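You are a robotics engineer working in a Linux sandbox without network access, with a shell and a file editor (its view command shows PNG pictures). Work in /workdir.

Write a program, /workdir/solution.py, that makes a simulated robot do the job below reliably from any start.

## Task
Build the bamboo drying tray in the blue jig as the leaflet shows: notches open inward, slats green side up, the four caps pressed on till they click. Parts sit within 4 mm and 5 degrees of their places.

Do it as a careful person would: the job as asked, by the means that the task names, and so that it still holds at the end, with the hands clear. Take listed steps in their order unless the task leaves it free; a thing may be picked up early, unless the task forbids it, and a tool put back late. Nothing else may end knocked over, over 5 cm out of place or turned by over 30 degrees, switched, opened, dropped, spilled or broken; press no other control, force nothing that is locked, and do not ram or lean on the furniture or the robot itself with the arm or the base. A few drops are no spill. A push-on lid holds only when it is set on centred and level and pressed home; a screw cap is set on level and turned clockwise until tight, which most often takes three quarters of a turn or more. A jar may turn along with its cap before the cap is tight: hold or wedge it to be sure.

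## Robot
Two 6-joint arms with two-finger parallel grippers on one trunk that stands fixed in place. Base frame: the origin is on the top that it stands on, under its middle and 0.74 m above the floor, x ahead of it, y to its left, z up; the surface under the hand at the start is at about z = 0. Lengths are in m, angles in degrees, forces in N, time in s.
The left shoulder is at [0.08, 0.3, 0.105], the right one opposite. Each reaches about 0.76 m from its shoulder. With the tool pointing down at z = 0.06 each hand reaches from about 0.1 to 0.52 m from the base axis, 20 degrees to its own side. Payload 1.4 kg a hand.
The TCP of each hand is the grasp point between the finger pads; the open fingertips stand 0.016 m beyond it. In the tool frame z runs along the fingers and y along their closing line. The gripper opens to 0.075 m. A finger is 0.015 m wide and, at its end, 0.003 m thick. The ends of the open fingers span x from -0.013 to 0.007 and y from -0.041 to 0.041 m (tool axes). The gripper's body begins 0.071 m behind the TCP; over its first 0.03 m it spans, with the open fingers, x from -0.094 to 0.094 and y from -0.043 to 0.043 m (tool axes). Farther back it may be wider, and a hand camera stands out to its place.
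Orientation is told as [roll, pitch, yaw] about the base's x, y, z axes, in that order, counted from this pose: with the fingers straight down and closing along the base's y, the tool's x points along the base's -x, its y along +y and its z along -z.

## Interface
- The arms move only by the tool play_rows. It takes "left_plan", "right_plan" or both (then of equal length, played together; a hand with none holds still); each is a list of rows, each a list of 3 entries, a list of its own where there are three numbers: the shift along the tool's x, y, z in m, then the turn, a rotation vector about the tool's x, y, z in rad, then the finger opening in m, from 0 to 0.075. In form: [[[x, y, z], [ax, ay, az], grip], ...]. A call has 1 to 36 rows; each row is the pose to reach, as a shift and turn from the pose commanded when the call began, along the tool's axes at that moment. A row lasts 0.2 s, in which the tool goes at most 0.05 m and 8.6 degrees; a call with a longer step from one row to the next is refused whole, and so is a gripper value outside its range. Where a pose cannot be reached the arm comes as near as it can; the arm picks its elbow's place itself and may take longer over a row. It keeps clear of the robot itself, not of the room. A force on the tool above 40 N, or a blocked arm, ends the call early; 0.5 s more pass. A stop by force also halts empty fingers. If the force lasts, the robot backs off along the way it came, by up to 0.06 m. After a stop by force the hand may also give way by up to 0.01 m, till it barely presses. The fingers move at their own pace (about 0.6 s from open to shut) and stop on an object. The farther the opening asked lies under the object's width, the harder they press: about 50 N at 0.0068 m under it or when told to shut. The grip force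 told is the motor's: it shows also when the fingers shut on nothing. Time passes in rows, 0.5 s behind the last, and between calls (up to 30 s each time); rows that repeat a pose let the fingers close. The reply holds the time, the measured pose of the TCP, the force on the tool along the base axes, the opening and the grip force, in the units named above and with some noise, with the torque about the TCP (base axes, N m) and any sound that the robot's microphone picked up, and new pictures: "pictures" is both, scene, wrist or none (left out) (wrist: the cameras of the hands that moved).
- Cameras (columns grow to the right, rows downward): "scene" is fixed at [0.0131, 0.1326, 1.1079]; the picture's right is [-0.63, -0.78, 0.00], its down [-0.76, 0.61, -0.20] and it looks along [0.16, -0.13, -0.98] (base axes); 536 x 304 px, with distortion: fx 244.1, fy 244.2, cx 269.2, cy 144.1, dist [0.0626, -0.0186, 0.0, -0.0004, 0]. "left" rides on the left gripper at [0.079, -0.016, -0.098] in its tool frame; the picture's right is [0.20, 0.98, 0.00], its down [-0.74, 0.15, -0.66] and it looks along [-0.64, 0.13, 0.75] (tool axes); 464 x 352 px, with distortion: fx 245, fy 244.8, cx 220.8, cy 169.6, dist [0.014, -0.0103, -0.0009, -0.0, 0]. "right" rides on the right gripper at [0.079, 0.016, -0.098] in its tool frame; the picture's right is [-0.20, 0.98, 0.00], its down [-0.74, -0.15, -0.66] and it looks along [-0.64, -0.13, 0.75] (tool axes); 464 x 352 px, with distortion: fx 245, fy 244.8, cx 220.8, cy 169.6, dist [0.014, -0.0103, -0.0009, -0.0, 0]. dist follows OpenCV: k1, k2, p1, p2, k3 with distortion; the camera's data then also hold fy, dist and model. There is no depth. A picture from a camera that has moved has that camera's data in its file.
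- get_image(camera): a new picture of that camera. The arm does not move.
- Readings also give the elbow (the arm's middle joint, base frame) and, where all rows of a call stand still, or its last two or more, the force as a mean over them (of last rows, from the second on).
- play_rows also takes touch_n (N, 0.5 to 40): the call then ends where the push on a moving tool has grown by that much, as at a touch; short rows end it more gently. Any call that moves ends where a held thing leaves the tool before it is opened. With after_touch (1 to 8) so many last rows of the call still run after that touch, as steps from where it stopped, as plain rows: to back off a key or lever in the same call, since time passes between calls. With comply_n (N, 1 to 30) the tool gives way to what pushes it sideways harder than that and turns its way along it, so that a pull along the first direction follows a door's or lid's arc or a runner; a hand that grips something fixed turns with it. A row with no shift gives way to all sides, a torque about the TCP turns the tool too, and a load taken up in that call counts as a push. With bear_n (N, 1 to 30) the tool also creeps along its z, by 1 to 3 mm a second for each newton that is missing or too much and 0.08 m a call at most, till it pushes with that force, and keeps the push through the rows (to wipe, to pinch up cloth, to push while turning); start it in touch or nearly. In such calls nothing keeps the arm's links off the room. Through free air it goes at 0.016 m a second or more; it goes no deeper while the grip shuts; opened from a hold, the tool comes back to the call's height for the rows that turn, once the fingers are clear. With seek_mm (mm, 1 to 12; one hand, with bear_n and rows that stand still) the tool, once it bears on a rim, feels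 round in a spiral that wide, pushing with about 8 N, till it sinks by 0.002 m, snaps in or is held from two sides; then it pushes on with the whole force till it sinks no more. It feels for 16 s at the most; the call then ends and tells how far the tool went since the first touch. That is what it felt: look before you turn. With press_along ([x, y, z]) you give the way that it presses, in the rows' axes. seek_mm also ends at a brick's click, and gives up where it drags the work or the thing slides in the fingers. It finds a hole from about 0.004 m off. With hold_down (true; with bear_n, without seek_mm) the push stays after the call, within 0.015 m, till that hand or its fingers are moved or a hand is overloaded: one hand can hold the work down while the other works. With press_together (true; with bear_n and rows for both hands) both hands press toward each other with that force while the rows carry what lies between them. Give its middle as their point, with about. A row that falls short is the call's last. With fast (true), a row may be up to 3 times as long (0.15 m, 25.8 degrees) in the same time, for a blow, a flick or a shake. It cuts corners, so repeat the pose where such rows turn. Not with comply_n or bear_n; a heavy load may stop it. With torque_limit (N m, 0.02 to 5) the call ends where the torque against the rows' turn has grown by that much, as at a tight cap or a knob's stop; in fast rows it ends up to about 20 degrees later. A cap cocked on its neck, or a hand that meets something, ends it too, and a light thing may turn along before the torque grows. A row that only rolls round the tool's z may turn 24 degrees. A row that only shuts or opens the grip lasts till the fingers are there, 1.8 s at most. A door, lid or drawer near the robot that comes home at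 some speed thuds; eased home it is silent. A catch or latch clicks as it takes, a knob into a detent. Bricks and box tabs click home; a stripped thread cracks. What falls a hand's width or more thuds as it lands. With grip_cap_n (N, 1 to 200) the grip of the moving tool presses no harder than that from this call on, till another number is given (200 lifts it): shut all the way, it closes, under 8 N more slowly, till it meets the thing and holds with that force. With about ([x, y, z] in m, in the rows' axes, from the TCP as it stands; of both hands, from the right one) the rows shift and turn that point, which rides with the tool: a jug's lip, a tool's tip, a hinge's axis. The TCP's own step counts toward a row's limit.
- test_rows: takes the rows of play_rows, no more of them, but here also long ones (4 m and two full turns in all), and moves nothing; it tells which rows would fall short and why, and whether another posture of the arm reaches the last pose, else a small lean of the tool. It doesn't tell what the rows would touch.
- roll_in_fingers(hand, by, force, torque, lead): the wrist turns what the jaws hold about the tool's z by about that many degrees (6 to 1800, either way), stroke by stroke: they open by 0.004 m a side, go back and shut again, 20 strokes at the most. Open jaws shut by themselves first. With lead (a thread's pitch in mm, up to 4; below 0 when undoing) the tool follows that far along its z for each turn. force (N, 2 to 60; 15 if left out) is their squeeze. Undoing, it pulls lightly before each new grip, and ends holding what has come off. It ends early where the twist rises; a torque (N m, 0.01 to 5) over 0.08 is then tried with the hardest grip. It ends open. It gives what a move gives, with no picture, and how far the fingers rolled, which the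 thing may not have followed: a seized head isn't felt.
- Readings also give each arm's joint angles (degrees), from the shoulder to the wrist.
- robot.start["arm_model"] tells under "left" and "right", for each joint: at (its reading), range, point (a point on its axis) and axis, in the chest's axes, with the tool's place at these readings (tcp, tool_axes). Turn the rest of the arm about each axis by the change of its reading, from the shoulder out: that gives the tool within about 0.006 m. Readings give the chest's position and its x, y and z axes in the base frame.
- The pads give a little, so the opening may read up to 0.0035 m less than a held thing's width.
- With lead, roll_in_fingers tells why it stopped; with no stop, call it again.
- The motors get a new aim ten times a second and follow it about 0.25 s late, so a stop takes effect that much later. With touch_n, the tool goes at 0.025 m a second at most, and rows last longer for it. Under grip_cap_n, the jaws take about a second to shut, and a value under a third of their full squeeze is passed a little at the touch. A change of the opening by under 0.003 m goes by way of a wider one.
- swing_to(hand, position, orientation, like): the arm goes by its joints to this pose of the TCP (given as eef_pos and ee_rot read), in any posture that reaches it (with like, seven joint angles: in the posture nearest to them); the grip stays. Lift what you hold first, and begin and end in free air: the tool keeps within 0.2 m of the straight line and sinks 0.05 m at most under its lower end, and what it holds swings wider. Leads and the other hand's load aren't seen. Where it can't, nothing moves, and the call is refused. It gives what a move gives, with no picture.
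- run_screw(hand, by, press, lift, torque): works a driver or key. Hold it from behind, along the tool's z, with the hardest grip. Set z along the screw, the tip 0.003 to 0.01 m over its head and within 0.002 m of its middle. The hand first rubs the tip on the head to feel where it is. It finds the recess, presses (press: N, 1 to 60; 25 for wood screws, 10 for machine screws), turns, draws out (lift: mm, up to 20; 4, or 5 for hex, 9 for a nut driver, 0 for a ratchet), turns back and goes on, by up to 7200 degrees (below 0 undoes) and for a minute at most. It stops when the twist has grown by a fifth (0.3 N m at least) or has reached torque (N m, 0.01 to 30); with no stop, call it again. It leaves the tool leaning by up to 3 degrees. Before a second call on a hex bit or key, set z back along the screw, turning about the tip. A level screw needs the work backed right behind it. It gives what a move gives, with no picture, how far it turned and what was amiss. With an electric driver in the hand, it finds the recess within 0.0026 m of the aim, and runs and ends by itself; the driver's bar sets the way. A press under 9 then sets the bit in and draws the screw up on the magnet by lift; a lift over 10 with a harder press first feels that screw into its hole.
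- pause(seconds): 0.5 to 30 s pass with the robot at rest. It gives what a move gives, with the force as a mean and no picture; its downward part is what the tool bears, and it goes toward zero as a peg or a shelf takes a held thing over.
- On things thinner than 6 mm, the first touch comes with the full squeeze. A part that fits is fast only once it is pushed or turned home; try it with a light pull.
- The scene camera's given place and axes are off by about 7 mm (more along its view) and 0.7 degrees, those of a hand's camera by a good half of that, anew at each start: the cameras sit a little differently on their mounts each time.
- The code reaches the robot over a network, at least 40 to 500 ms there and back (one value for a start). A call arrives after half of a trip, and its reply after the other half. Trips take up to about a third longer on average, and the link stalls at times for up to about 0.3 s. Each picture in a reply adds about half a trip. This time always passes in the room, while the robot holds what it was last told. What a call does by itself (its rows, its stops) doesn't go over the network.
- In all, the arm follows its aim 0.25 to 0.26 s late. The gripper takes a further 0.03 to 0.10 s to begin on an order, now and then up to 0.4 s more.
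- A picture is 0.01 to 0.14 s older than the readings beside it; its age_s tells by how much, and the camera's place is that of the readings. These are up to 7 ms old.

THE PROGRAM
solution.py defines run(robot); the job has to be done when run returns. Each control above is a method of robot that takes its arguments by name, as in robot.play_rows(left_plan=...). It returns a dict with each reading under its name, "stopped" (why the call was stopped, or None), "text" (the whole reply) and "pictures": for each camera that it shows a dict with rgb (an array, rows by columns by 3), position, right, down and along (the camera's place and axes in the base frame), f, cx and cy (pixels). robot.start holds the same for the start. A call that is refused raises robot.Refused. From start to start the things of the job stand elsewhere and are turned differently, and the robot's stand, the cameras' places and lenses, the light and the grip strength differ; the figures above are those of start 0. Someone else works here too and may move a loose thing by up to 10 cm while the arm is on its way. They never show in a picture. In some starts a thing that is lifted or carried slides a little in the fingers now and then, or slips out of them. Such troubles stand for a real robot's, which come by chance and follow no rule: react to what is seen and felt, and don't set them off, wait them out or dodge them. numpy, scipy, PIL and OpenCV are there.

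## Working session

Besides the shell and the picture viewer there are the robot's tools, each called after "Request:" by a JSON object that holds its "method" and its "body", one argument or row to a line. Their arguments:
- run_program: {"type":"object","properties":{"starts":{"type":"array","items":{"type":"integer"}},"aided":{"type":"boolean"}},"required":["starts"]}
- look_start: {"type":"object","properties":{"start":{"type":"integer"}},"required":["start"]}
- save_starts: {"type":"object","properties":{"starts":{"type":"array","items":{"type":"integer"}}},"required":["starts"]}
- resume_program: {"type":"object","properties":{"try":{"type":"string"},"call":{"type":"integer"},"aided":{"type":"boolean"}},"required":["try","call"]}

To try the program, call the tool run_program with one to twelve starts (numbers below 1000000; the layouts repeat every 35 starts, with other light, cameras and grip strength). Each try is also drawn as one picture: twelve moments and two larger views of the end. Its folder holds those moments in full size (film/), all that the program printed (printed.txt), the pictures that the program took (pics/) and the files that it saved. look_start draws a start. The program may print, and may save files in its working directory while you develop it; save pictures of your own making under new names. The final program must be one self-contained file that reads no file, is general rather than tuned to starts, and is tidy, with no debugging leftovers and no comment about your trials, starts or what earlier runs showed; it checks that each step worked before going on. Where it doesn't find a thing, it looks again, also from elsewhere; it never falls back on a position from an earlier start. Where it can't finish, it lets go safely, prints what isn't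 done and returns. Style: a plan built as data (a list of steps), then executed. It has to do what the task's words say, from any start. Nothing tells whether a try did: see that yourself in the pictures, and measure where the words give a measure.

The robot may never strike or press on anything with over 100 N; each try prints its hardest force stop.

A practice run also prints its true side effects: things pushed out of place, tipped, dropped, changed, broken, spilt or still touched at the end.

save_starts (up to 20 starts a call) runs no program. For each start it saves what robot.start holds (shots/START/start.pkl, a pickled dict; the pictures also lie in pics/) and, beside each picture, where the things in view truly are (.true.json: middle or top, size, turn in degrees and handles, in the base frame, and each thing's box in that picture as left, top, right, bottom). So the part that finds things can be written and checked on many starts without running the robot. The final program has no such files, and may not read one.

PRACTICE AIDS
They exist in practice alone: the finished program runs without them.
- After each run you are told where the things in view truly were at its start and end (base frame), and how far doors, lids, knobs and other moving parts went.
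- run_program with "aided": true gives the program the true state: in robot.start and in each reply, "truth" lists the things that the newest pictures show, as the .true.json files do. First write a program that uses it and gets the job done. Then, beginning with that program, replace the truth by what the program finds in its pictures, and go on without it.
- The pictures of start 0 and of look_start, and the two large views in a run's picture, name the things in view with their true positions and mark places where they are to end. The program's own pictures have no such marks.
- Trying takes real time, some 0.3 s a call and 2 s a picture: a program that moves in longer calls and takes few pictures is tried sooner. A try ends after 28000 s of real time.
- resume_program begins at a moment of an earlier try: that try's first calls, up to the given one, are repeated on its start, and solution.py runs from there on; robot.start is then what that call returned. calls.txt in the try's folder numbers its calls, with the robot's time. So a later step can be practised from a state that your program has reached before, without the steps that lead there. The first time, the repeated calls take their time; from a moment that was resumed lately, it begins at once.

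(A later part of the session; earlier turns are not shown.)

```bash
cd /workdir; cat src/a_geometry.py src/b_shapes.py src/c_picture.py
```

```text
"""Builds the bamboo drying tray in the blue jig.

Everything is reckoned in the jig's frame: origin on the table under its middle, x along the battens,
y along the rails.  One Kalman filter holds the poses of the parts and the errors of both arms and their
cameras; each picture corrects it by fitting the edges of the known shapes.  The job is a list of steps
(make_plan), each of which is carried out, looked at, and done again if it did not work.
"""
from contextlib import suppress
from dataclasses import dataclass
from itertools import product

import cv2
import numpy as np
from scipy.linalg import block_diag
from scipy.spatial import ConvexHull
from scipy.spatial.transform import Rotation

MM, DEG = 0.001, np.pi / 180
UP = np.array([0.0, 0.0, 1.0])
TOOL_DOWN = np.diag([-1.0, 1.0, -1.0])


# ---------------------------------------------------------------- poses

def turn(vector):
    return cv2.Rodrigues(np.asarray(vector, float))[0]


def pose(position=(0, 0, 0), axes=np.eye(3)):
    T = np.eye(4)
    T[:3, :3], T[:3, 3] = axes, position
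    return T


def flat(x, y, yaw, z=0.0):
    return pose((x, y, z), turn((0, 0, yaw)))


HALF_TURN = flat(0, 0, np.pi)


def inverse(T):
    return pose(-T[:3, :3].T @ T[:3, 3], T[:3, :3].T)


def apply(T, points):
    return np.asarray(points) @ np.swapaxes(T[..., :3, :3], -1, -2) + T[..., None, :3, 3]


def nudged(T, step):
    """The pose shifted by step[:3] and turned about its own origin by step[3:]."""
    return pose(T[:3, 3] + step[:3], turn(step[3:]) @ T[:3, :3])


def step_to(A, B):
    return np.r_[B[:3, 3] - A[:3, 3], Rotation.from_matrix(B[:3, :3] @ A[:3, :3].T).as_rotvec()]


def raised(T, height):
    return pose((0, 0, height)) @ T


def yaw_of(T):
    return np.arctan2(T[1, 0], T[0, 0])


def levelled(T, z):
    return flat(T[0, 3], T[1, 3], yaw_of(T), z)


def twists(origin, axes=np.eye(3)):
    """Columns: the twists, about the world's origin, of shifts along and turns about these axes."""
    return np.block([[axes, np.cross(origin, axes.T).T], [np.zeros((3, 3)), axes]])


def spread(*deviations):
    return np.diag(np.hstack(deviations) ** 2)


# ---------------------------------------------------------------- the arm's kinematics (base frame)

SHOULDER = {"left": np.array([0.06, 0.3, 0.105]), "right": np.array([0.06, -0.3, 0.105])}
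OFFSET, UPPER_ARM, FOREARM, WRIST, BEND = 0.02, 0.2641, 0.2522, 0.0739, 13.75 * DEG
TCP_FROM_WRIST = np.array([0.0439, 0.0, 0.1663])
TRUNK = np.array([[0, 0, 0], [0, 0, 0.08], [-0.15, 0, 0.7]])
LIMITS = np.array([[-148, 148], [-88, 118], [2, 175], [-88, 88], [-88, 88], [-118, 118]]) * DEG


def forward(side, q):
    """The tool's pose at these joint angles, with a point on and the direction of each joint's axis."""
    out, across = np.array([np.cos(q[0]), np.sin(q[0]), 0]), np.array([-np.sin(q[0]), np.cos(q[0]), 0])
    upper, fore, link, x0 = (out * np.sin(a) + UP * np.cos(a) for a in
                             (q[1], q[1] + q[2] - BEND, q[1:4].sum(), q[1:4].sum() + np.pi / 2))
    points = np.cumsum([SHOULDER[side], OFFSET * out, UPPER_ARM * upper, FOREARM * fore, WRIST * link, 0 * UP], 0)
    z = link * np.cos(q[4]) + across * np.sin(q[4])
    y0 = across * np.cos(q[4]) - link * np.sin(q[4])
    axes = np.array([x0 * np.cos(q[5]) + y0 * np.sin(q[5]), y0 * np.cos(q[5]) - x0 * np.sin(q[5]), z]).T
    return pose(points[5] + axes @ TCP_FROM_WRIST, axes), points, np.array([UP, across, across, across, -x0, z])


def joints_for(side, T):
    """Joint angles for tool poses, and how far the elbow stays bent (below zero: out of reach)."""
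    x, z = T[..., :3, 0], T[..., :3, 2]
    wrist = T[..., :3, 3] - T[..., :3, :3] @ TCP_FROM_WRIST - SHOULDER[side]
    swing = np.arctan2(wrist[..., 1], wrist[..., 0])
    c, s = np.cos(swing), np.sin(swing)
    pitch = np.arctan2(c * z[..., 0] + s * z[..., 1], z[..., 2]) % (2 * np.pi)
    r = np.hypot(wrist[..., 0], wrist[..., 1]) - OFFSET - WRIST * np.sin(pitch)
    h = wrist[..., 2] - WRIST * np.cos(pitch)
    k = (r * r + h * h - UPPER_ARM ** 2 - FOREARM ** 2) / (2 * UPPER_ARM * FOREARM)
    elbow = np.arccos(np.clip(k, -1, 1))
    lift = np.arctan2(r, h) - np.arctan2(FOREARM * np.sin(elbow), UPPER_ARM + FOREARM * np.cos(elbow))
    x0 = np.stack([c * np.cos(pitch), s * np.cos(pitch), -np.sin(pitch)], -1)
    lean = np.arcsin(np.clip(c * z[..., 1] - s * z[..., 0], -1, 1))
    roll = np.arctan2((np.cross(x0, x) * z).sum(-1), (x0 * x).sum(-1))
    q = np.stack([swing, lift, elbow + BEND, pitch - lift - elbow - BEND, lean, roll], -1)
    return q, np.where(k < 1, elbow, 1 - k)


def body_gap(side, q, T):
    """The room to spare between arm and trunk, hand and upper arm, and hand and the other arm when parked."""
    foot, out = SHOULDER[side], np.stack([np.cos(q[..., 0]), np.sin(q[..., 0]), 0 * q[..., 0]], -1)
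    reach = OFFSET + UPPER_ARM * np.sin(q[..., 1]) + FOREARM * np.sin(q[..., 1] + q[..., 2] - BEND)
    reach = reach + WRIST * np.maximum(np.sin(q[..., 1:4].sum(-1)), 0)
    nearest = foot + np.minimum(np.maximum(-out @ foot, 0), reach)[..., None] * out
    gaps = [np.linalg.norm(nearest[..., :2], axis=-1) - 0.11]
    upper = out * np.sin(q[..., 1:2]) + UP * np.cos(q[..., 1:2])
    camera, palm = np.moveaxis(apply(T, [[0.079, 0, -0.098], [-0.02, 0, -0.09]]), -2, 0)
    for point, least in ((camera, 0.082), (palm, 0.105)):
        point = np.maximum(point - foot - OFFSET * out, [-9, -9, 0])
        along = np.maximum((point * upper).sum(-1, keepdims=True), 0)
        gaps.append(np.linalg.norm(point - along * upper, axis=-1) - least)
    gaps.append(np.hypot(np.maximum(palm[..., 0] - 0.27, 0), palm[..., 1] + foot[1]) - 0.18)
    return np.minimum.reduce(gaps)


# ---------------------------------------------------------------- shapes

TABLE, BLUE, BROWN, WOOD, GREEN, PITH, HOLE, HAND = range(8)
# Colours as (log brightness, red against green, yellow against blue).
PAINT = np.array([[0, 0, 0], [0.2, -0.41, -0.58], [-0.08, 0.14, 0.17], [0.47, -0.02, 0.18], [0.39, -0.21, 0.36],
                  [0.5, -0.01, 0.12], [-0.9, 0.08, 0.25], [-0.55, -0.16, -0.25]]) + [4.55, 0.22, 0.34]
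PIN_X, PIN_Y, PITCH = 0.072, 0.132, 0.027
JIG_TOP, BATTEN_TOP, NOTCH_FLOOR, PIN_TOP = 0.012, 0.014, 0.010, 0.055
SIZE = {"jig": (0.204, 0.31, 0.012), "batten": (0.18, 0.024, 0.014), "rail": (0.29, 0.022, 0.018),
        "strip": (0.29, 0.022, 0.009), "slat": (0.156, 0.013, 0.010), "cap": (0.018, 0.018, 0.019)}
COUNT = {"jig": 1, "batten": 2, "rail": 2, "slat": 9, "strip": 2, "cap": 4}
TOP_PAINT = {"jig": BLUE, "batten": BROWN, "rail": WOOD, "strip": BROWN, "slat": GREEN, "cap": WOOD}


class Solid:
    """The convex hull of some points, in one colour."""

    def __init__(self, points, paint):
        points = np.asarray(points, float)
        hull = ConvexHull(points)
        _, first, face = np.unique(hull.equations.round(6), axis=0, return_index=True, return_inverse=True)
        face = face.ravel()
        self.paint, self.corners, self.planes = paint, points[hull.vertices], hull.equations[first]
        self.edges = [(*points[np.delete(hull.simplices[i], k)], *self.planes[[face[i], face[j]], :3])
                      for (i, k), j in np.ndenumerate(hull.neighbors) if j > i and face[i] != face[j]]


class Shape:
    """Solids, with samples along their edges: point, step to the next, and the normals of both faces."""

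    def __init__(self, solids):
        self.solids, rows = solids, []
        for a, b, n1, n2 in (edge for solid in solids for edge in solid.edges):
            length = np.linalg.norm(b - a)
            count = int(max(length / (1.5 * MM), length > 0.4 * MM))
            rows += [np.r_[a + (b - a) * (i + 0.5) / count, (b - a) / count, n1, n2] for i in range(count)]
        self.samples = np.array(rows)
        low, high = solids[0].corners.min(0) + [MM, MM, 0], solids[0].corners.max(0) - [MM, MM, 0]
        self.inside = np.random.default_rng(0).uniform([*low[:2], high[2]], high, (400, 3))


def box(x, y, z, paint, chamfer=0.0):
    x, y = sorted(x), sorted(y)
    levels = (z[0], 0), (z[1] - chamfer, 0), (z[1], chamfer)
    return Solid([(u, v, h) for h, cut in levels for u in (x[0] + cut, x[1] - cut) for v in y], paint)


def bar(half_length, half_width, bottom, top, paint):
    return box((-half_length, half_length), (-half_width, half_width), (bottom, top), paint)


def tapered(levels, paint):
    """Levels: half length, half width and height."""
    return Solid([(u * x, v * y, z) for x, y, z in levels for u in (-1, 1) for v in (-1, 1)], paint)


def lathe(x, profile, paint):
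    angles = np.arange(20) * np.pi / 10
    return Solid([(x + r * np.cos(a), r * np.sin(a), z) for r, z in profile for a in angles], paint)


def part_shapes():
    """Each part about the middle of its underside, lying along x; a rail's notches open toward +y."""
    def holes(top):
        return [lathe(x, [(0.0039, top - MM), (0.0039, top + 2e-5)], HOLE) for x in (-PIN_Y, PIN_Y)]

    teeth = [box((max((k - 5) * PITCH + 0.0071, -0.123), min((k - 4) * PITCH - 0.0071, 0.123)), (-0.007, 0.011),
                 (0.0102, 0.0183), WOOD, chamfer=0.0018) for k in range(10)]
    wall = box((-0.123, 0.123), (-0.011, -0.007), (0.0102, 0.0183), WOOD)
    pins = [lathe(x, [(0.003, BATTEN_TOP), (0.003, 0.052), (0.0022, PIN_TOP)], WOOD) for x in (-PIN_X, PIN_X)]
    pockets = []
    for s, y in product((-1, 1), (-PIN_Y, PIN_Y)):
        pockets.append(box((s * 0.0921, s * 0.0997), (y - 0.0204, y + 0.0204), (JIG_TOP, 0.0182), BLUE))
        pockets += [box((s * 0.0605, s * 0.0921), (y + t * 0.0128, y + t * 0.0204), (JIG_TOP, 0.0182), BLUE)
                    for t in (-1, 1)]
    return {"jig": Shape([bar(0.1017, 0.1548, 0, JIG_TOP, BLUE)] + pockets),
            "batten": Shape([bar(0.0897, 0.0118, 0, BATTEN_TOP, BROWN)] + pins),
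            "rail": Shape([bar(0.1449, 0.011, 0, 0.0102, WOOD), wall] + teeth + holes(0.0102)),
            "strip": Shape([bar(0.1448, 0.0109, 0, 0.0092, BROWN)] + holes(0.0092)),
            "slat": Shape([tapered([(0.0781, 0.0062, 0), (0.0781, 0.0065, 0.0088)], PITH),
                           tapered([(0.0781, 0.0065, 0.0088), (0.0765, 0.003, 0.0099)], GREEN)]),
            "cap": Shape([lathe(0, [(0.0089, 0), (0.0089, 0.0165), (0.0075, 0.0187)], WOOD)])}


# A finger's sections in the tool frame: z, its span in x, its inner and outer face from the jaw.
FINGER = np.array([[14.9, -5.7, 6.5, -0.3, 2.4], [-12, -29.4, 7, 0.6, 6.9],
                   [-53.2, -66.9, 5.1, 3.4, 25.8], [-63, -80, 5.1, 3.4, 24.5]]) * MM


def finger_shape(sign, has_plate):
    solids = [Solid([(x, sign * y, s[0]) for s in FINGER[k:k + 2] for x in s[1:3] for y in s[3:]], HAND)
              for k in range(3)]
    if has_plate:
        return Shape(solids + [box((-0.02, 0.005), (-sign * 0.0342, sign * 0.0255), (-0.085, -0.0623), HAND)])
    return Shape(solids + [box((-0.09, 0), (sign * 0.002, sign * 0.0255), (-0.085, -0.0625), HAND)])


SHAPES = part_shapes()
FINGERS = {"left": (finger_shape(1, True), finger_shape(-1, False)),
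           "right": (finger_shape(1, False), finger_shape(-1, True))}
PALM = Shape([box((-0.07, 0.002), (-0.042, 0.042), (-0.15, -0.069), HAND)])


# ---------------------------------------------------------------- pictures

def colours(rgb):
    return np.log(rgb + 6.0) @ np.array([[0.3, 0.5, 0.2], [1, -1, 0], [0.5, 0.5, -1]]).T


class Picture:
    """A picture with its lens and the place of its camera."""

    def __init__(self, data):
        self.image = cv2.GaussianBlur(np.asarray(data["rgb"], np.float32), (0, 0), 0.5)
        self.size = np.array(self.image.shape[1::-1])
        self.focal = np.array([data["f"], data.get("fy", data["f"])])
        self.centre = np.array([data["cx"], data["cy"]])
        self.lens = np.array(data.get("dist", np.zeros(5)), float)
        u, _, v = np.linalg.svd(np.array([data["right"], data["down"], data["along"]], float).T)
        self.pose = pose(data["position"], u @ v)
        self.tint = np.zeros(3)

    def distort(self, x):
        k1, k2, p1, p2, k3 = self.lens
        a, b = x[..., :1], x[..., 1:]
        r2 = np.minimum(a * a + b * b, 2.5)
        skew = np.concatenate([2 * p1 * a * b + p2 * (r2 + 2 * a * a), p1 * (r2 + 2 * b * b) + 2 * p2 * a * b], -1)
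        return x * (1 + r2 * (k1 + r2 * (k2 + r2 * k3))) + skew

    def local(self, points):
        return (points - self.pose[:3, 3]) @ self.pose[:3, :3]

    def pixels(self, local):
        return self.distort(local[..., :2] / np.maximum(local[..., 2:], 1e-3)) * self.focal + self.centre

    def rays(self, pixels):
        x = seen = (pixels - self.centre) / self.focal
        for _ in range(5):
            x = x + seen - self.distort(x)
        return np.concatenate([x, np.ones_like(x[..., :1])], -1)

    def sample(self, pixels):
        return cv2.remap(self.image, pixels.astype(np.float32), None, cv2.INTER_LINEAR, borderMode=cv2.BORDER_REPLICATE)

    def cast(self, bodies, rays):
        """What each ray meets: the inverse of its depth, its paint, its normal's z and the body's number."""
        to_camera, axes = inverse(self.pose), self.pose[:3, :3]
        near = np.maximum(-(rays @ axes[2]) / self.pose[2, 3], 0)
        paint, facing, who = np.full(len(rays), TABLE), np.ones(len(rays)), np.full(len(rays), -1)
        x, y = rays[:, 0].copy(), rays[:, 1].copy()
        for number, (shape, T) in enumerate(bodies):
            M = to_camera @ T
            for solid in shape.solids:
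                corners = apply(M, solid.corners)
                if corners[:, 2].max() < 0.01:
                    continue
                i = np.arange(len(rays))
                if corners[:, 2].min() > 0.01:
                    outline = corners[:, :2] / corners[:, 2:]
                    low, high = outline.min(0), outline.max(0)
                    i = i[(x > low[0]) & (x < high[0]) & (y > low[1]) & (y < high[1])]
                normals = solid.planes[:, :3] @ M[:3, :3].T
                reach = normals @ M[:3, 3] - solid.planes[:, 3]
                front = reach < 0
                if not len(i) or not front.any():
                    continue
                crossing = rays[i] @ (normals / reach[:, None]).T
                entry = crossing[:, front].min(1)
                hit = (entry > crossing[:, ~front].max(1)) & (entry > near[i] - 1e-9)
                i = i[hit]
                near[i], paint[i], who[i] = entry[hit], solid.paint, number
                facing[i] = (normals[front] @ axes[2])[crossing[hit][:, front].argmin(1)]
        return near, paint, facing, who

    def balance(self, bodies):
        """Estimates the colour cast from what ought to be in view."""
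        pixels = np.mgrid[6:self.size[0]:12, 6:self.size[1]:12].reshape(2, -1).T.astype(float)
        near, paint, _, _ = self.cast(bodies, self.rays(pixels))
        off = colours(self.sample(pixels[None])[0]) - PAINT[paint]
        usable = (paint != HAND) & (near > np.median(near[paint != HAND]) * 0.7)
        for width in (0.35, 0.2, 0.12):
            close = usable & (np.abs(off - self.tint)[:, 1:].max(1) < width)
            if close.sum() > 15:
                self.tint = np.median(off[close], 0)

    def shows(self, bodies, number):
        """Where this body would change the picture's colour: the share that does have its colour."""
        shape, T = bodies[number]
        pixels = self.pixels(self.local(apply(T, shape.inside)))
        pixels = pixels[((pixels > 0) & (pixels < self.size - 1)).all(1)]
        if not len(pixels):
            return 0.0
        rays, seen = self.rays(pixels), colours(self.sample(pixels[None])[0]) - self.tint
        new, old = (PAINT[self.cast(some, rays)[1], 1:] for some in (bodies, bodies[:number] + bodies[number + 1:]))
        changed = np.linalg.norm(new - old, axis=1) > 0.12
        agrees = np.linalg.norm(seen[:, 1:] - new, axis=1) < np.linalg.norm(seen[:, 1:] - old, axis=1)
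        return (agrees & changed).sum() / (changed.sum() + 10)


class Edges:
    """Samples of the edges that some bodies ought to show, and the like edges that the picture has nearby."""

    def __init__(self, picture, bodies, wanted):
        self.picture = picture
        rows = np.vstack([self.outline(number, *bodies[number]) for number in wanted])
        body, local, normal = rows[:, 0].astype(int), rows[:, 4:7], rows[:, 9:]
        rays, aside = local / local[:, 2:], np.c_[normal / picture.focal, np.zeros(len(rows))]
        probes = picture.cast(bodies, np.vstack([rays + s * aside for s in (-0.25, 0.25, -1.6, 1.6)]))
        near, paint, facing, who = (a.reshape(4, -1) for a in probes)
        depth = 1 / np.maximum(near, 1e-3)
        shade = 0.72 * (1 - np.abs(facing)) * (paint < HOLE) + 0.2 * (depth > local[:, 2] * 1.02 + 3 * MM)
        expected = PAINT[paint] - shade[..., None] * [1, 0, 0]
        contrast, flank_a, flank_b = np.linalg.norm((expected[[1, 2, 3]] - expected[[0, 0, 1]]) * [1, 3, 3], axis=2)
        own = (who[:2] == body).any(0) & (np.abs(depth[:2].min(0) - local[:, 2]) < 0.4 * MM + 0.012 * local[:, 2])
        finger = np.array([shape.solids[0].paint == HAND for shape, _ in bodies])[body]
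        keep = own & (contrast > 0.17) & (flank_a + flank_b < 0.35 * contrast) & (local[:, 2] < 0.5)
        keep &= np.where(finger, rows[:, 3] > -0.0628, (paint != HAND).all(0))
        self.body, self.point, self.pixel, self.normal = body[keep], rows[keep, 1:4], rows[keep, 7:9], normal[keep]
        self.paint, self.expected = paint[:2, keep], expected[:2, keep]
        self.place = self.quality = None

    def outline(self, number, shape, T):
        picture, samples = self.picture, shape.samples
        M = inverse(picture.pose) @ T
        local, to_eye = apply(M, samples[:, :3]), inverse(M)[:3, 3] - samples[:, :3]
        front1, front2 = (samples[:, 6:9] * to_eye).sum(1) > 0, (samples[:, 9:] * to_eye).sum(1) > 0
        sharp = (samples[:, 6:9] * samples[:, 9:]).sum(1) < 0.8
        pixel = picture.pixels(local)
        i = np.flatnonzero(((front1 != front2) | (front1 & front2 & sharp)) & (local[:, 2] > 0.03)
                           & (pixel > 3).all(1) & (pixel < picture.size - 4).all(1))
        along = picture.pixels(local[i] + samples[i, 3:6] @ M[:3, :3].T) - pixel[i]
        length = np.linalg.norm(along, axis=1) + 1e-9
        spaced = np.diff(np.floor(np.cumsum(np.minimum(length / 2.5, 1))), prepend=0) > 0
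        i, along = i[spaced], along[spaced] / length[spaced, None]
        return np.c_[np.full(len(i), number), samples[i, :3], local[i], pixel[i], -along[:, 1], along[:, 0]]

    def search(self, reach):
        """Finds the best few edges across each sample, judged by the colours on their two sides."""
        offsets = np.arange(-reach - 3, reach + 3.01, 0.5)
        line = self.pixel[:, None] + offsets[:, None] * self.normal[:, None]
        along = (self.normal[:, ::-1] * [1, -1])[:, None]
        rgb = sum(self.picture.sample(line + a * along) for a in (-1, 0, 1)) / 3
        slope = rgb[:, 7:-5] - rgb[:, 5:-7]
        grey = slope.mean(2, keepdims=True)
        strength = np.sqrt(grey[..., 0] ** 2 + 3 * ((slope - grey) ** 2).sum(2))
        sides = colours((rgb[:, 1:-11] + rgb[:, 3:-9]) / 2), colours((rgb[:, 9:-3] + rgb[:, 11:-1]) / 2)
        dim = [1 + 1200 * np.exp(-2 * side[..., 0]) for side in sides]
        wanted, found = (self.expected[1] - self.expected[0])[:, None], sides[1] - sides[0]
        lack = np.abs(wanted[..., 0]) - found[..., 0] * np.sign(wanted[..., 0])
        cost = (lack / np.where(lack > 0, 0.5, 1.5)) ** 2 + ((found - wanted)[..., 1:] ** 2).sum(2) / (
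            (0.05 + 0.3 * np.linalg.norm(wanted[..., 1:], axis=2)) * np.maximum(*dim)) ** 2
        cost += 6 * ((self.paint[0] == self.paint[1])[:, None] & (found[..., 0] * wanted[..., 0] < 0))
        finger = (self.paint == HAND).any(0)
        cost[finger] = (np.minimum(found[..., 0] * np.sign(wanted[..., 0]) - 0.3, 0)[finger] / 0.3) ** 2
        for side, expected, paint, slack in zip(sides, self.expected, self.paint, dim):
            off = (((side - self.picture.tint - expected[:, None])[..., 1:] / [0.09, 0.16]) ** 2).sum(2) / slack ** 2
            cost += np.minimum(off, np.select([paint == TABLE, paint == HOLE], [3 * ~finger, 2], 9)[:, None])
        peak = np.pad((strength[:, 1:-1] > strength[:, :-2]) & (strength[:, 1:-1] >= strength[:, 2:]), ((0, 0), (1, 1)))
        relative = strength / (rgb[:, 6:-6].mean(2) + 15)
        quality = peak * np.exp(-cost / 4) * relative ** 2 / (relative ** 2 + 0.06 ** 2)
        i, j = np.arange(len(quality))[:, None], np.argsort(-quality, axis=1)[:, :5].clip(1, quality.shape[1] - 2)
        a, b, c = strength[i, j - 1], strength[i, j], strength[i, j + 1]
        self.place = offsets[6:-6][j] + np.clip(0.25 * (a - c) / np.minimum(a - 2 * b + c, -1e-6), -0.5, 0.5)
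        self.quality = quality[i, j]

    def measure(self, bodies):
        """How far each sample has moved across its edge (pixels), and how that changes with its body's twist."""
        T = np.array([T for _, T in bodies])[self.body]
        world = apply(T, self.point[:, None])[:, 0]
        local, scale = self.picture.local(world), self.normal * self.picture.focal
        gain = np.c_[scale, -(scale * local[:, :2]).sum(1) / local[:, 2]] / local[:, 2:] @ self.picture.pose[:3, :3].T
        return ((self.picture.pixels(local) - self.pixel) * self.normal).sum(1), np.c_[gain, np.cross(world, gain)]

    def match(self, moved, blur):
        """The way to the matching edge, and how likely it is that there is one."""
        gap = self.place - moved[:, None]
        weight = self.quality * np.exp(-0.5 * (gap / blur[:, None]) ** 2)
        total = weight.sum(1)
        return (weight * gap).sum(1) / (total + 1e-12), total / (total + 0.04)
```

```bash
cd /workdir && cat src/d_belief.py src/e_chart.py
```

```text
# ---------------------------------------------------------------- what is known: arms and parts in one filter

def tool_reading(reply, side):
    axes = Rotation.from_euler("xyz", reply[side + "_ee_rot"], degrees=True).as_matrix() @ TOOL_DOWN
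    return pose(reply[side + "_eef_pos"], axes)


def on_table(shift, yaw):
    """The doubt about a part that lies flat on something known."""
    return spread(shift, shift, 0.05 * MM, 0.02 * DEG, 0.02 * DEG, yaw)


class Filter:
    def __init__(self):
        self.mean, self.cov = np.zeros(0), np.zeros((0, 0))

    def add(self, cov, mean=0.0):
        at = np.arange(len(cov)) + len(self.mean)
        self.mean, self.cov = np.r_[self.mean, np.zeros(len(cov)) + mean], block_diag(self.cov, cov)
        return at

    def loosen(self, at, cov):
        self.cov[np.ix_(at, at)] += cov

    def reset(self, at, cov):
        self.mean[at] = self.cov[at] = self.cov[:, at] = 0
        self.loosen(at, cov)


class ArmModel:
    """Where an arm's tool and camera truly are, given its readings."""
    PLAY = 0.11 * DEG

    def __init__(self, state, start, side, base):
        self.state, self.side, self.anchor = state, side, base
        self.reading = tool_reading(start, side)
        self.q, self.opening = joints_for(side, self.reading)[0], start[side + "_gripper_width"]
        self.mount = inverse(self.reading) @ Picture(start["pictures"][side]).pose
        # The joints' zero errors are largely made up for in the usual posture.
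        T, points, axes = forward(side, np.array([0, 25, 77, 78, 0, 0]) * DEG)
        tied = np.eye(12)
        tied[:3, 6:] = -base[:3, :3] @ np.cross(axes, T[:3, 3] - points).T
        doubt = spread(np.array([15, 15, 4]) * MM, np.array([0.5, 0.7, 1.5, 0.6, 0.8, 0.8, 2.7, 2.7, 2.2]) * DEG)
        self.base, self.zeros = np.split(state.add(tied @ doubt @ tied.T), 2)
        self.sag = state.add(spread(np.array([0, 1, 1, 2, 2, 0]) * DEG), np.array([0, 1, 1, 3.5, 1.5, 0]) * DEG)
        self.play = state.add(spread([self.PLAY] * 6))
        self.seat = state.add(spread([4 * MM] * 3, [0.45 * DEG] * 3))

    def read(self, reply):
        self.reading, self.opening = tool_reading(reply, self.side), reply[self.side + "_gripper_width"]
        q = joints_for(self.side, self.reading)[0]
        travel, self.q, state = np.abs(q - self.q), q, self.state
        kept = np.exp(-travel / (1.5 * DEG))
        state.mean[self.play] *= kept
        state.cov[self.play] *= kept[:, None]
        state.cov[:, self.play] *= kept
        state.loosen(self.play, np.diag(self.PLAY ** 2 * (1 - kept ** 2)))
        state.loosen(self.zeros, np.diag((0.03 * DEG) ** 2 * travel))

    def levers(self, q):
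        T, points, axes = forward(self.side, q)
        return -np.cross(axes, apply(T, [[0.035, 0, -0.11]]) - points)[:, 2]

    def joint_errors(self, q, x):
        return x[self.zeros] + x[self.play] + x[self.sag] * self.levers(q)

    def base_pose(self):
        return nudged(self.anchor, self.state.mean[self.base])

    def tool(self, x=None):
        """The tool's pose, and its twist for a change of each entry of the state."""
        x = self.state.mean if x is None else x
        base = nudged(self.anchor, x[self.base])
        T, points, axes = forward(self.side, self.q + self.joint_errors(self.q, x))
        axes = axes @ base[:3, :3].T
        screws, change = np.c_[np.cross(apply(base, points), axes), axes].T, np.zeros((6, len(x)))
        change[:, self.base], change[:, self.sag] = twists(base[:3, 3]), screws * self.levers(self.q)
        change[:, self.zeros] = change[:, self.play] = screws
        return base @ T, change

    def camera(self, x):
        tool, change = self.tool(x)
        T = tool @ nudged(self.mount, x[self.seat])
        change[:, self.seat] = twists(T[:3, 3], tool[:3, :3])
        return T, change

    def joints(self, T):
        """The joint readings that put the tool at these poses, and the least room left to any limit."""
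        T = inverse(self.base_pose()) @ T
        q, bent = joints_for(self.side, T)
        q = q - (self.joint_errors(q, self.state.mean) if q.ndim == 1 else self.state.mean[self.zeros])
        room = np.minimum(np.minimum(q - LIMITS[:, 0], LIMITS[:, 1] - q).min(-1), 4 * body_gap(self.side, q, T))
        return q, np.minimum(room, np.minimum(bent, q[..., 2] - BEND) - 10 * DEG)

    def tool_at(self, q):
        return self.base_pose() @ forward(self.side, q + self.joint_errors(q, self.state.mean))[0]

    def bodies(self, tool):
        jaws = [tool @ pose((0, s * self.opening / 2, 0)) for s in (1, -1)]
        return [*zip(FINGERS[self.side], jaws), (PALM, tool)]


class Part:
    """A part's pose: in the jig's frame, or in the tool's frame while a hand holds it."""

    def __init__(self, state, kind):
        self.state, self.kind, self.at = state, kind, state.add(np.zeros((6, 6)))
        self.anchor = self.holder = self.slot = None
        self.failed = []

    def put(self, T, doubt, holder=None):
        self.anchor, self.holder = T, holder
        self.state.reset(self.at, doubt)

    def forget(self):
        self.slot = None
        self.put(None, np.zeros((6, 6)))

    def loosen(self, doubt):
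        self.state.loosen(self.at, doubt)

    def doubt(self):
        return np.sqrt(np.diag(self.state.cov)[self.at])

    def own_pose(self, x=None):
        return nudged(self.anchor, (self.state.mean if x is None else x)[self.at])

    def placed(self, x, tool=None):
        frame, change = (tool or self.holder.tool(x)) if self.holder else (np.eye(4), np.zeros((6, len(x))))
        T, change = frame @ self.own_pose(x), change.copy()
        change[:, self.at] = twists(T[:3, 3], frame[:3, :3])
        return T, change

    @property
    def pose(self):
        return self.placed(self.state.mean)[0]


@dataclass(eq=False)
class Fit:
    mean: np.ndarray
    cov: np.ndarray
    scores: dict
    overall: float

    def score(self, part):
        """The share of this part's edges that the picture shows."""
        score, count = self.scores.get(part, (0, 0))
        return score * count / (count + 2) if part else self.overall


class Belief:
    def __init__(self, start, base):
        self.state = Filter()
        self.arms = {side: ArmModel(self.state, start, side, base) for side in SHOULDER}
        self.stock = [Part(self.state, kind) for kind, count in COUNT.items() for _ in range(count)]
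        self.stock[0].anchor = np.eye(4)

    @property
    def parts(self):
        """The parts whose places are known."""
        return [part for part in self.stock if part.anchor is not None]

    def missing(self, kind):
        return [part for part in self.stock if part.anchor is None and part.kind == kind]

    def view(self, arm, picture, x):
        """Puts the camera where the state says; gives the bodies, and how each moves against the camera."""
        picture.pose, camera_change = arm.camera(x)
        tool = arm.tool(x)
        placed = [part.placed(x, tool if part.holder is arm else None) for part in self.parts]
        bodies = [(SHAPES[part.kind], T) for part, (T, _) in zip(self.parts, placed)] + arm.bodies(tool[0])
        return bodies, np.array([change for _, change in placed] + [tool[1]] * 3) - camera_change

    def fit(self, arm, picture, fingers=False):
        """Fits the state to a hand's picture, from coarse to fine.  Nothing is changed yet."""
        mean, cov, count = self.state.mean, self.state.cov, len(self.parts)
        wanted = (count, count + 1) if fingers else range(count)
        x, shrink = mean.copy(), 1.0
        bodies, changes = self.view(arm, picture, x)
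        picture.balance(bodies)
        for _ in range(5):
            edges = Edges(picture, bodies, wanted)
            if len(edges.body) < 15:
                return Fit(mean, cov, {}, 0.0)
            moved, gain = edges.measure(bodies)
            relative = changes @ cov @ changes.transpose(0, 2, 1)
            doubt = np.sqrt(np.abs(np.einsum("ni,nij,nj->n", gain, relative[edges.body], gain)))
            widest = shrink * np.percentile(doubt, 97)
            edges.search(int(np.clip(2.5 * widest + 2, 3, 60)))
            members = edges.body == np.arange(len(bodies))[:, None]
            for _ in range(5):
                blur = np.hypot(shrink * doubt, 0.7)
                gap, weight = edges.match(moved, blur)
                scores = members @ weight / np.maximum(members.sum(1), 1)
                trust = np.clip((scores - 0.15) / 0.25, 0, 1) * 0.3 / np.sqrt(1 + members.sum(1) / 200)
                weighted = gain * (weight * trust[edges.body] / blur ** 2)[:, None]
                info = (members @ (weighted[:, :, None] * gain[:, None]).reshape(-1, 36)).reshape(-1, 6, 6)
                stacked = changes.reshape(-1, len(x))
                info = stacked.T @ (info @ changes).reshape(-1, len(x))
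                pull = stacked.T @ (members @ (weighted * gap[:, None])).ravel()
                after = np.linalg.solve(np.eye(len(x)) + cov @ info, cov)
                x = mean + after @ (pull + info @ (x - mean))
                bodies, changes = self.view(arm, picture, x)
                moved, gain = edges.measure(bodies)
                shrink *= 0.72
            if widest < 2.5:
                break
        weight = edges.match(moved, np.full(len(moved), 0.7))[1]
        picture.bodies, picture.edges = bodies, edges
        scores = {part: (weight[seen].mean(), seen.sum()) for part, seen in zip(self.parts, members) if seen.any()}
        return Fit(x, (after + after.T) / 2, scores, weight.mean())

    def accept(self, fit):
        self.state.mean, self.state.cov = fit.mean.copy(), fit.cov.copy()
        for part in self.parts:
            part.anchor = part.own_pose()
            self.state.mean[part.at] = 0


# ---------------------------------------------------------------- the table seen from above

CELL = 2 * MM
CORNER, CELLS = np.array([-0.46, -0.64]), (480, 720)
GRID = np.dstack([*(np.indices(CELLS) * CELL + CORNER[:, None, None]), np.full(CELLS, 0.011)])


def cells_of(points):
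    index = np.rint((points[..., :2] - CORNER) / CELL).astype(int)
    return index[..., 0].clip(0, CELLS[0] - 1), index[..., 1].clip(0, CELLS[1] - 1)


def cover(image, points, value):
    """Fills the outline of these points, as seen from above."""
    corners = np.rint((points[:, :2] - CORNER)[:, ::-1] / CELL * 16).astype(np.int32)
    cv2.fillConvexPoly(image, cv2.convexHull(corners), value, shift=4)


def grown(image, by):
    return cv2.dilate(image, cv2.getStructuringElement(cv2.MORPH_ELLIPSE, (2 * round(by / CELL) + 1,) * 2))


def box_corners(kind, extra=0.0):
    length, width, height = SIZE[kind]
    return np.array(list(product((-length / 2 - extra, length / 2 + extra),
                                 (-width / 2 - extra, width / 2 + extra), (0, height))))


def sharpness(picture, clear, cameras, points):
    """Pixels per millimetre with which a camera at these poses sees table points; zero where it does not."""
    local = (points - cameras[..., None, :3, 3]) @ cameras[..., :3, :3]
    pixels = picture.pixels(local)
    u, v = np.moveaxis(np.clip(pixels, 0, picture.size - 1).astype(int), -1, 0)
    seen = (local[..., 2] > 0.02) & (pixels > 2).all(-1) & (pixels < picture.size - 3).all(-1) & clear[v, u]
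    return seen * picture.focal[0] * MM * cameras[..., None, 2, 3] / (local ** 2).sum(-1), pixels


def past_fingers(picture, bodies):
    """The pixels of a hand's picture that show the room rather than the hand."""
    pixels = np.mgrid[0:picture.size[1]:4, 0:picture.size[0]:4][::-1].reshape(2, -1).T + 1.5
    hand = (picture.cast(bodies, picture.rays(pixels))[3] >= 0) | (pixels[:, 1] > picture.centre[1] + 95)
    hand = cv2.dilate(hand.reshape(-(-picture.size[1] // 4), -1).astype(np.uint8), np.ones((3, 3)))
    return cv2.resize(hand, picture.size, interpolation=cv2.INTER_NEAREST) == 0


def past_robot(picture, arms, own=None):
    """The pixels that the trunk and the arms do not hide; of the camera's own arm, the upper arm counts."""
    hidden = np.zeros(picture.size[::-1], np.uint8)
    for arm in arms:
        tool, points, _ = forward(arm.side, arm.q)
        chain = np.vstack([points[0] * [1, 1, 0], points[1:5], apply(tool, [[-0.03, 0, -0.06], [0.07, 0, -0.1]])])
        for chain, radius in ((chain[:3], 0.05), (chain[2:] if arm is not own else TRUNK, 0.07), (TRUNK, 0.055)):
            spots = picture.local(apply(arm.base_pose(), np.linspace(chain[:-1], chain[1:], 20).reshape(-1, 3)))
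            spots = spots[spots[:, 2] > 0.4 * np.linalg.norm(spots, axis=1)]
            for pixel, depth in zip(picture.pixels(spots), spots[:, 2]):
                cv2.circle(hidden, pixel.astype(int), int(radius * picture.focal[0] / depth), 1, -1)
    return hidden == 0


class Chart:
    """The colours at some height over the table, cell by cell, each from the picture that shows it best."""

    def __init__(self, level=0.0):
        self.colour, self.sharp, self.level = np.zeros((*CELLS, 3), np.float32), np.zeros(CELLS, np.float32), level

    def add(self, picture, clear):
        sharp, pixels = sharpness(picture, clear, picture.pose, GRID.reshape(-1, 3) + self.level * UP)
        sharp = sharp.reshape(CELLS)
        colour = colours(picture.sample(pixels.reshape(*CELLS, 2))) - PAINT[TABLE] - picture.tint
        near = (sharp > 0.15) & (np.abs(GRID[..., :2]) < [0.3, 0.45]).all(-1)
        for width in (0.25, 0.12):
            table = near & (np.abs(colour[..., 1:]).max(-1) < width)
            if table.sum() > 500:
                colour -= np.median(colour[table], 0)
        table = ((sharp > 0) & (np.abs(colour[..., 1:]).max(-1) < 0.09)).astype(np.float32)
        light, share = (cv2.blur(a, (41, 41)) for a in (table * colour[..., 0], table))
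        colour[..., 0] -= light / (share + 0.02)
        better = sharp > np.maximum(self.sharp, 0.1)
        self.colour[better], self.sharp[better] = colour[better], sharp[better]

    def likeness(self, paint):
        """From 0 to 1: how much more a cell looks like this paint than like the table or any other."""
        scale = np.array([0.3, 0.045, 0.08])
        paints = (TABLE, BLUE, BROWN, WOOD, GREEN)
        off = {p: (((self.colour - (PAINT[p] - PAINT[TABLE])) / scale) ** 2).sum(-1) for p in paints}
        like = {p: (1 + off[p] / 3) ** -3 for p in paints}
        return (like[paint] / (sum(like.values()) + 0.002) * (self.sharp > 0)).astype(np.float32)

    def bare(self):
        return (self.sharp > 0) & (np.abs(self.colour[..., 1:]) < [0.11, 0.16]).all(-1)

    def foreign(self):
        """A guess at the height of the pale things that are no part of the job: steep from their rims inward."""
        light, red, yellow = np.moveaxis(self.colour, -1, 0)
        pale = (self.sharp > 0) & (light > 0.35) & (yellow < -0.12) & (red > -0.28)
        pale &= (np.abs(GRID[..., :2]) > [0.2, 0.3]).any(-1) & (GRID[..., 0] > -0.2)
        pale = (cv2.blur(pale.astype(np.float32), (9, 9)) > 0.4).astype(np.uint8)
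        for outline in cv2.findContours(grown(pale, 0.02), cv2.RETR_EXTERNAL, cv2.CHAIN_APPROX_SIMPLE)[0]:
            cv2.drawContours(pale, [outline], 0, 1, -1)
        depth = cv2.distanceTransform(pale, cv2.DIST_L2, 3) * CELL - 0.02
        return np.where(depth > 0, np.minimum(0.03 + 3 * depth, 0.3), 0).astype(np.float32)

    def find(self, kind, known=()):
        """Places that look like a part of this kind, the likeliest first."""
        like, unseen = self.likeness(TOP_PAINT[kind]), (self.sharp == 0).astype(np.float32)
        for part in known:
            outline, under = apply(part.pose, box_corners(part.kind, 3 * MM)), part.pose[2, 3] < self.level or part.kind == "jig"
            if TOP_PAINT[part.kind] == TOP_PAINT[kind] or not under:
                cover(like, outline, 0.0)
                cover(unseen, outline, float(under))
        length, width = (round(size / CELL) for size in SIZE[kind][:2])
        best, yaws = np.zeros(CELLS, np.float32), np.zeros(CELLS)
        step = {"cap": 180, "rail": 2, "strip": 2}.get(kind, 3)
        side = int(np.hypot(*CELLS))
        for yaw in range(0, 180, step):
            M = cv2.getRotationMatrix2D((CELLS[1] / 2, CELLS[0] / 2), -yaw, 1)
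            M[:, 2] += (side - CELLS[1]) / 2, (side - CELLS[0]) / 2
            score = fill_score(*(cv2.warpAffine(a, M, (side, side)) for a in (like, like + 0.45 * unseen)), length, width)
            score = cv2.warpAffine(score, M, CELLS[::-1], flags=cv2.INTER_LINEAR | cv2.WARP_INVERSE_MAP)
            yaws[score > best] = yaw * DEG
            best = np.maximum(best, score)
        found = []
        while len(found) < 14 and best.max() > 0.25:
            cell = np.unravel_index(best.argmax(), CELLS)
            found.append((float(best[cell]), flat(*GRID[cell][:2], yaws[cell])))
            cover(best, apply(found[-1][1], box_corners(kind) * [1.6, 2, 1]), 0.0)
        return found


def fill_score(like, hopeful, length, width):
    """How well a bar along the rows is filled in all its thirds, and not its surroundings."""
    def around(image, rows, columns, axis, distance):
        mean = cv2.blur(image, (max(columns, 1) | 1, max(rows, 1) | 1))
        return np.roll(mean, distance, axis), mean, np.roll(mean, -distance, axis)

    thirds = around(hopeful, length // 3 - 1, width - 2, 0, length // 3)
    left, _, right = around(like, length, 3, 1, width // 2 + 4)
    front, _, back = around(like, 5, width - 2, 0, length // 2 + 5)
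    inside = np.minimum(np.minimum.reduce(thirds) * 0.5 + sum(thirds) / 6, 2 * cv2.blur(like, (width | 1, length | 1)))
    return inside - 0.4 * (left + right) - 0.35 * (front + back)
```

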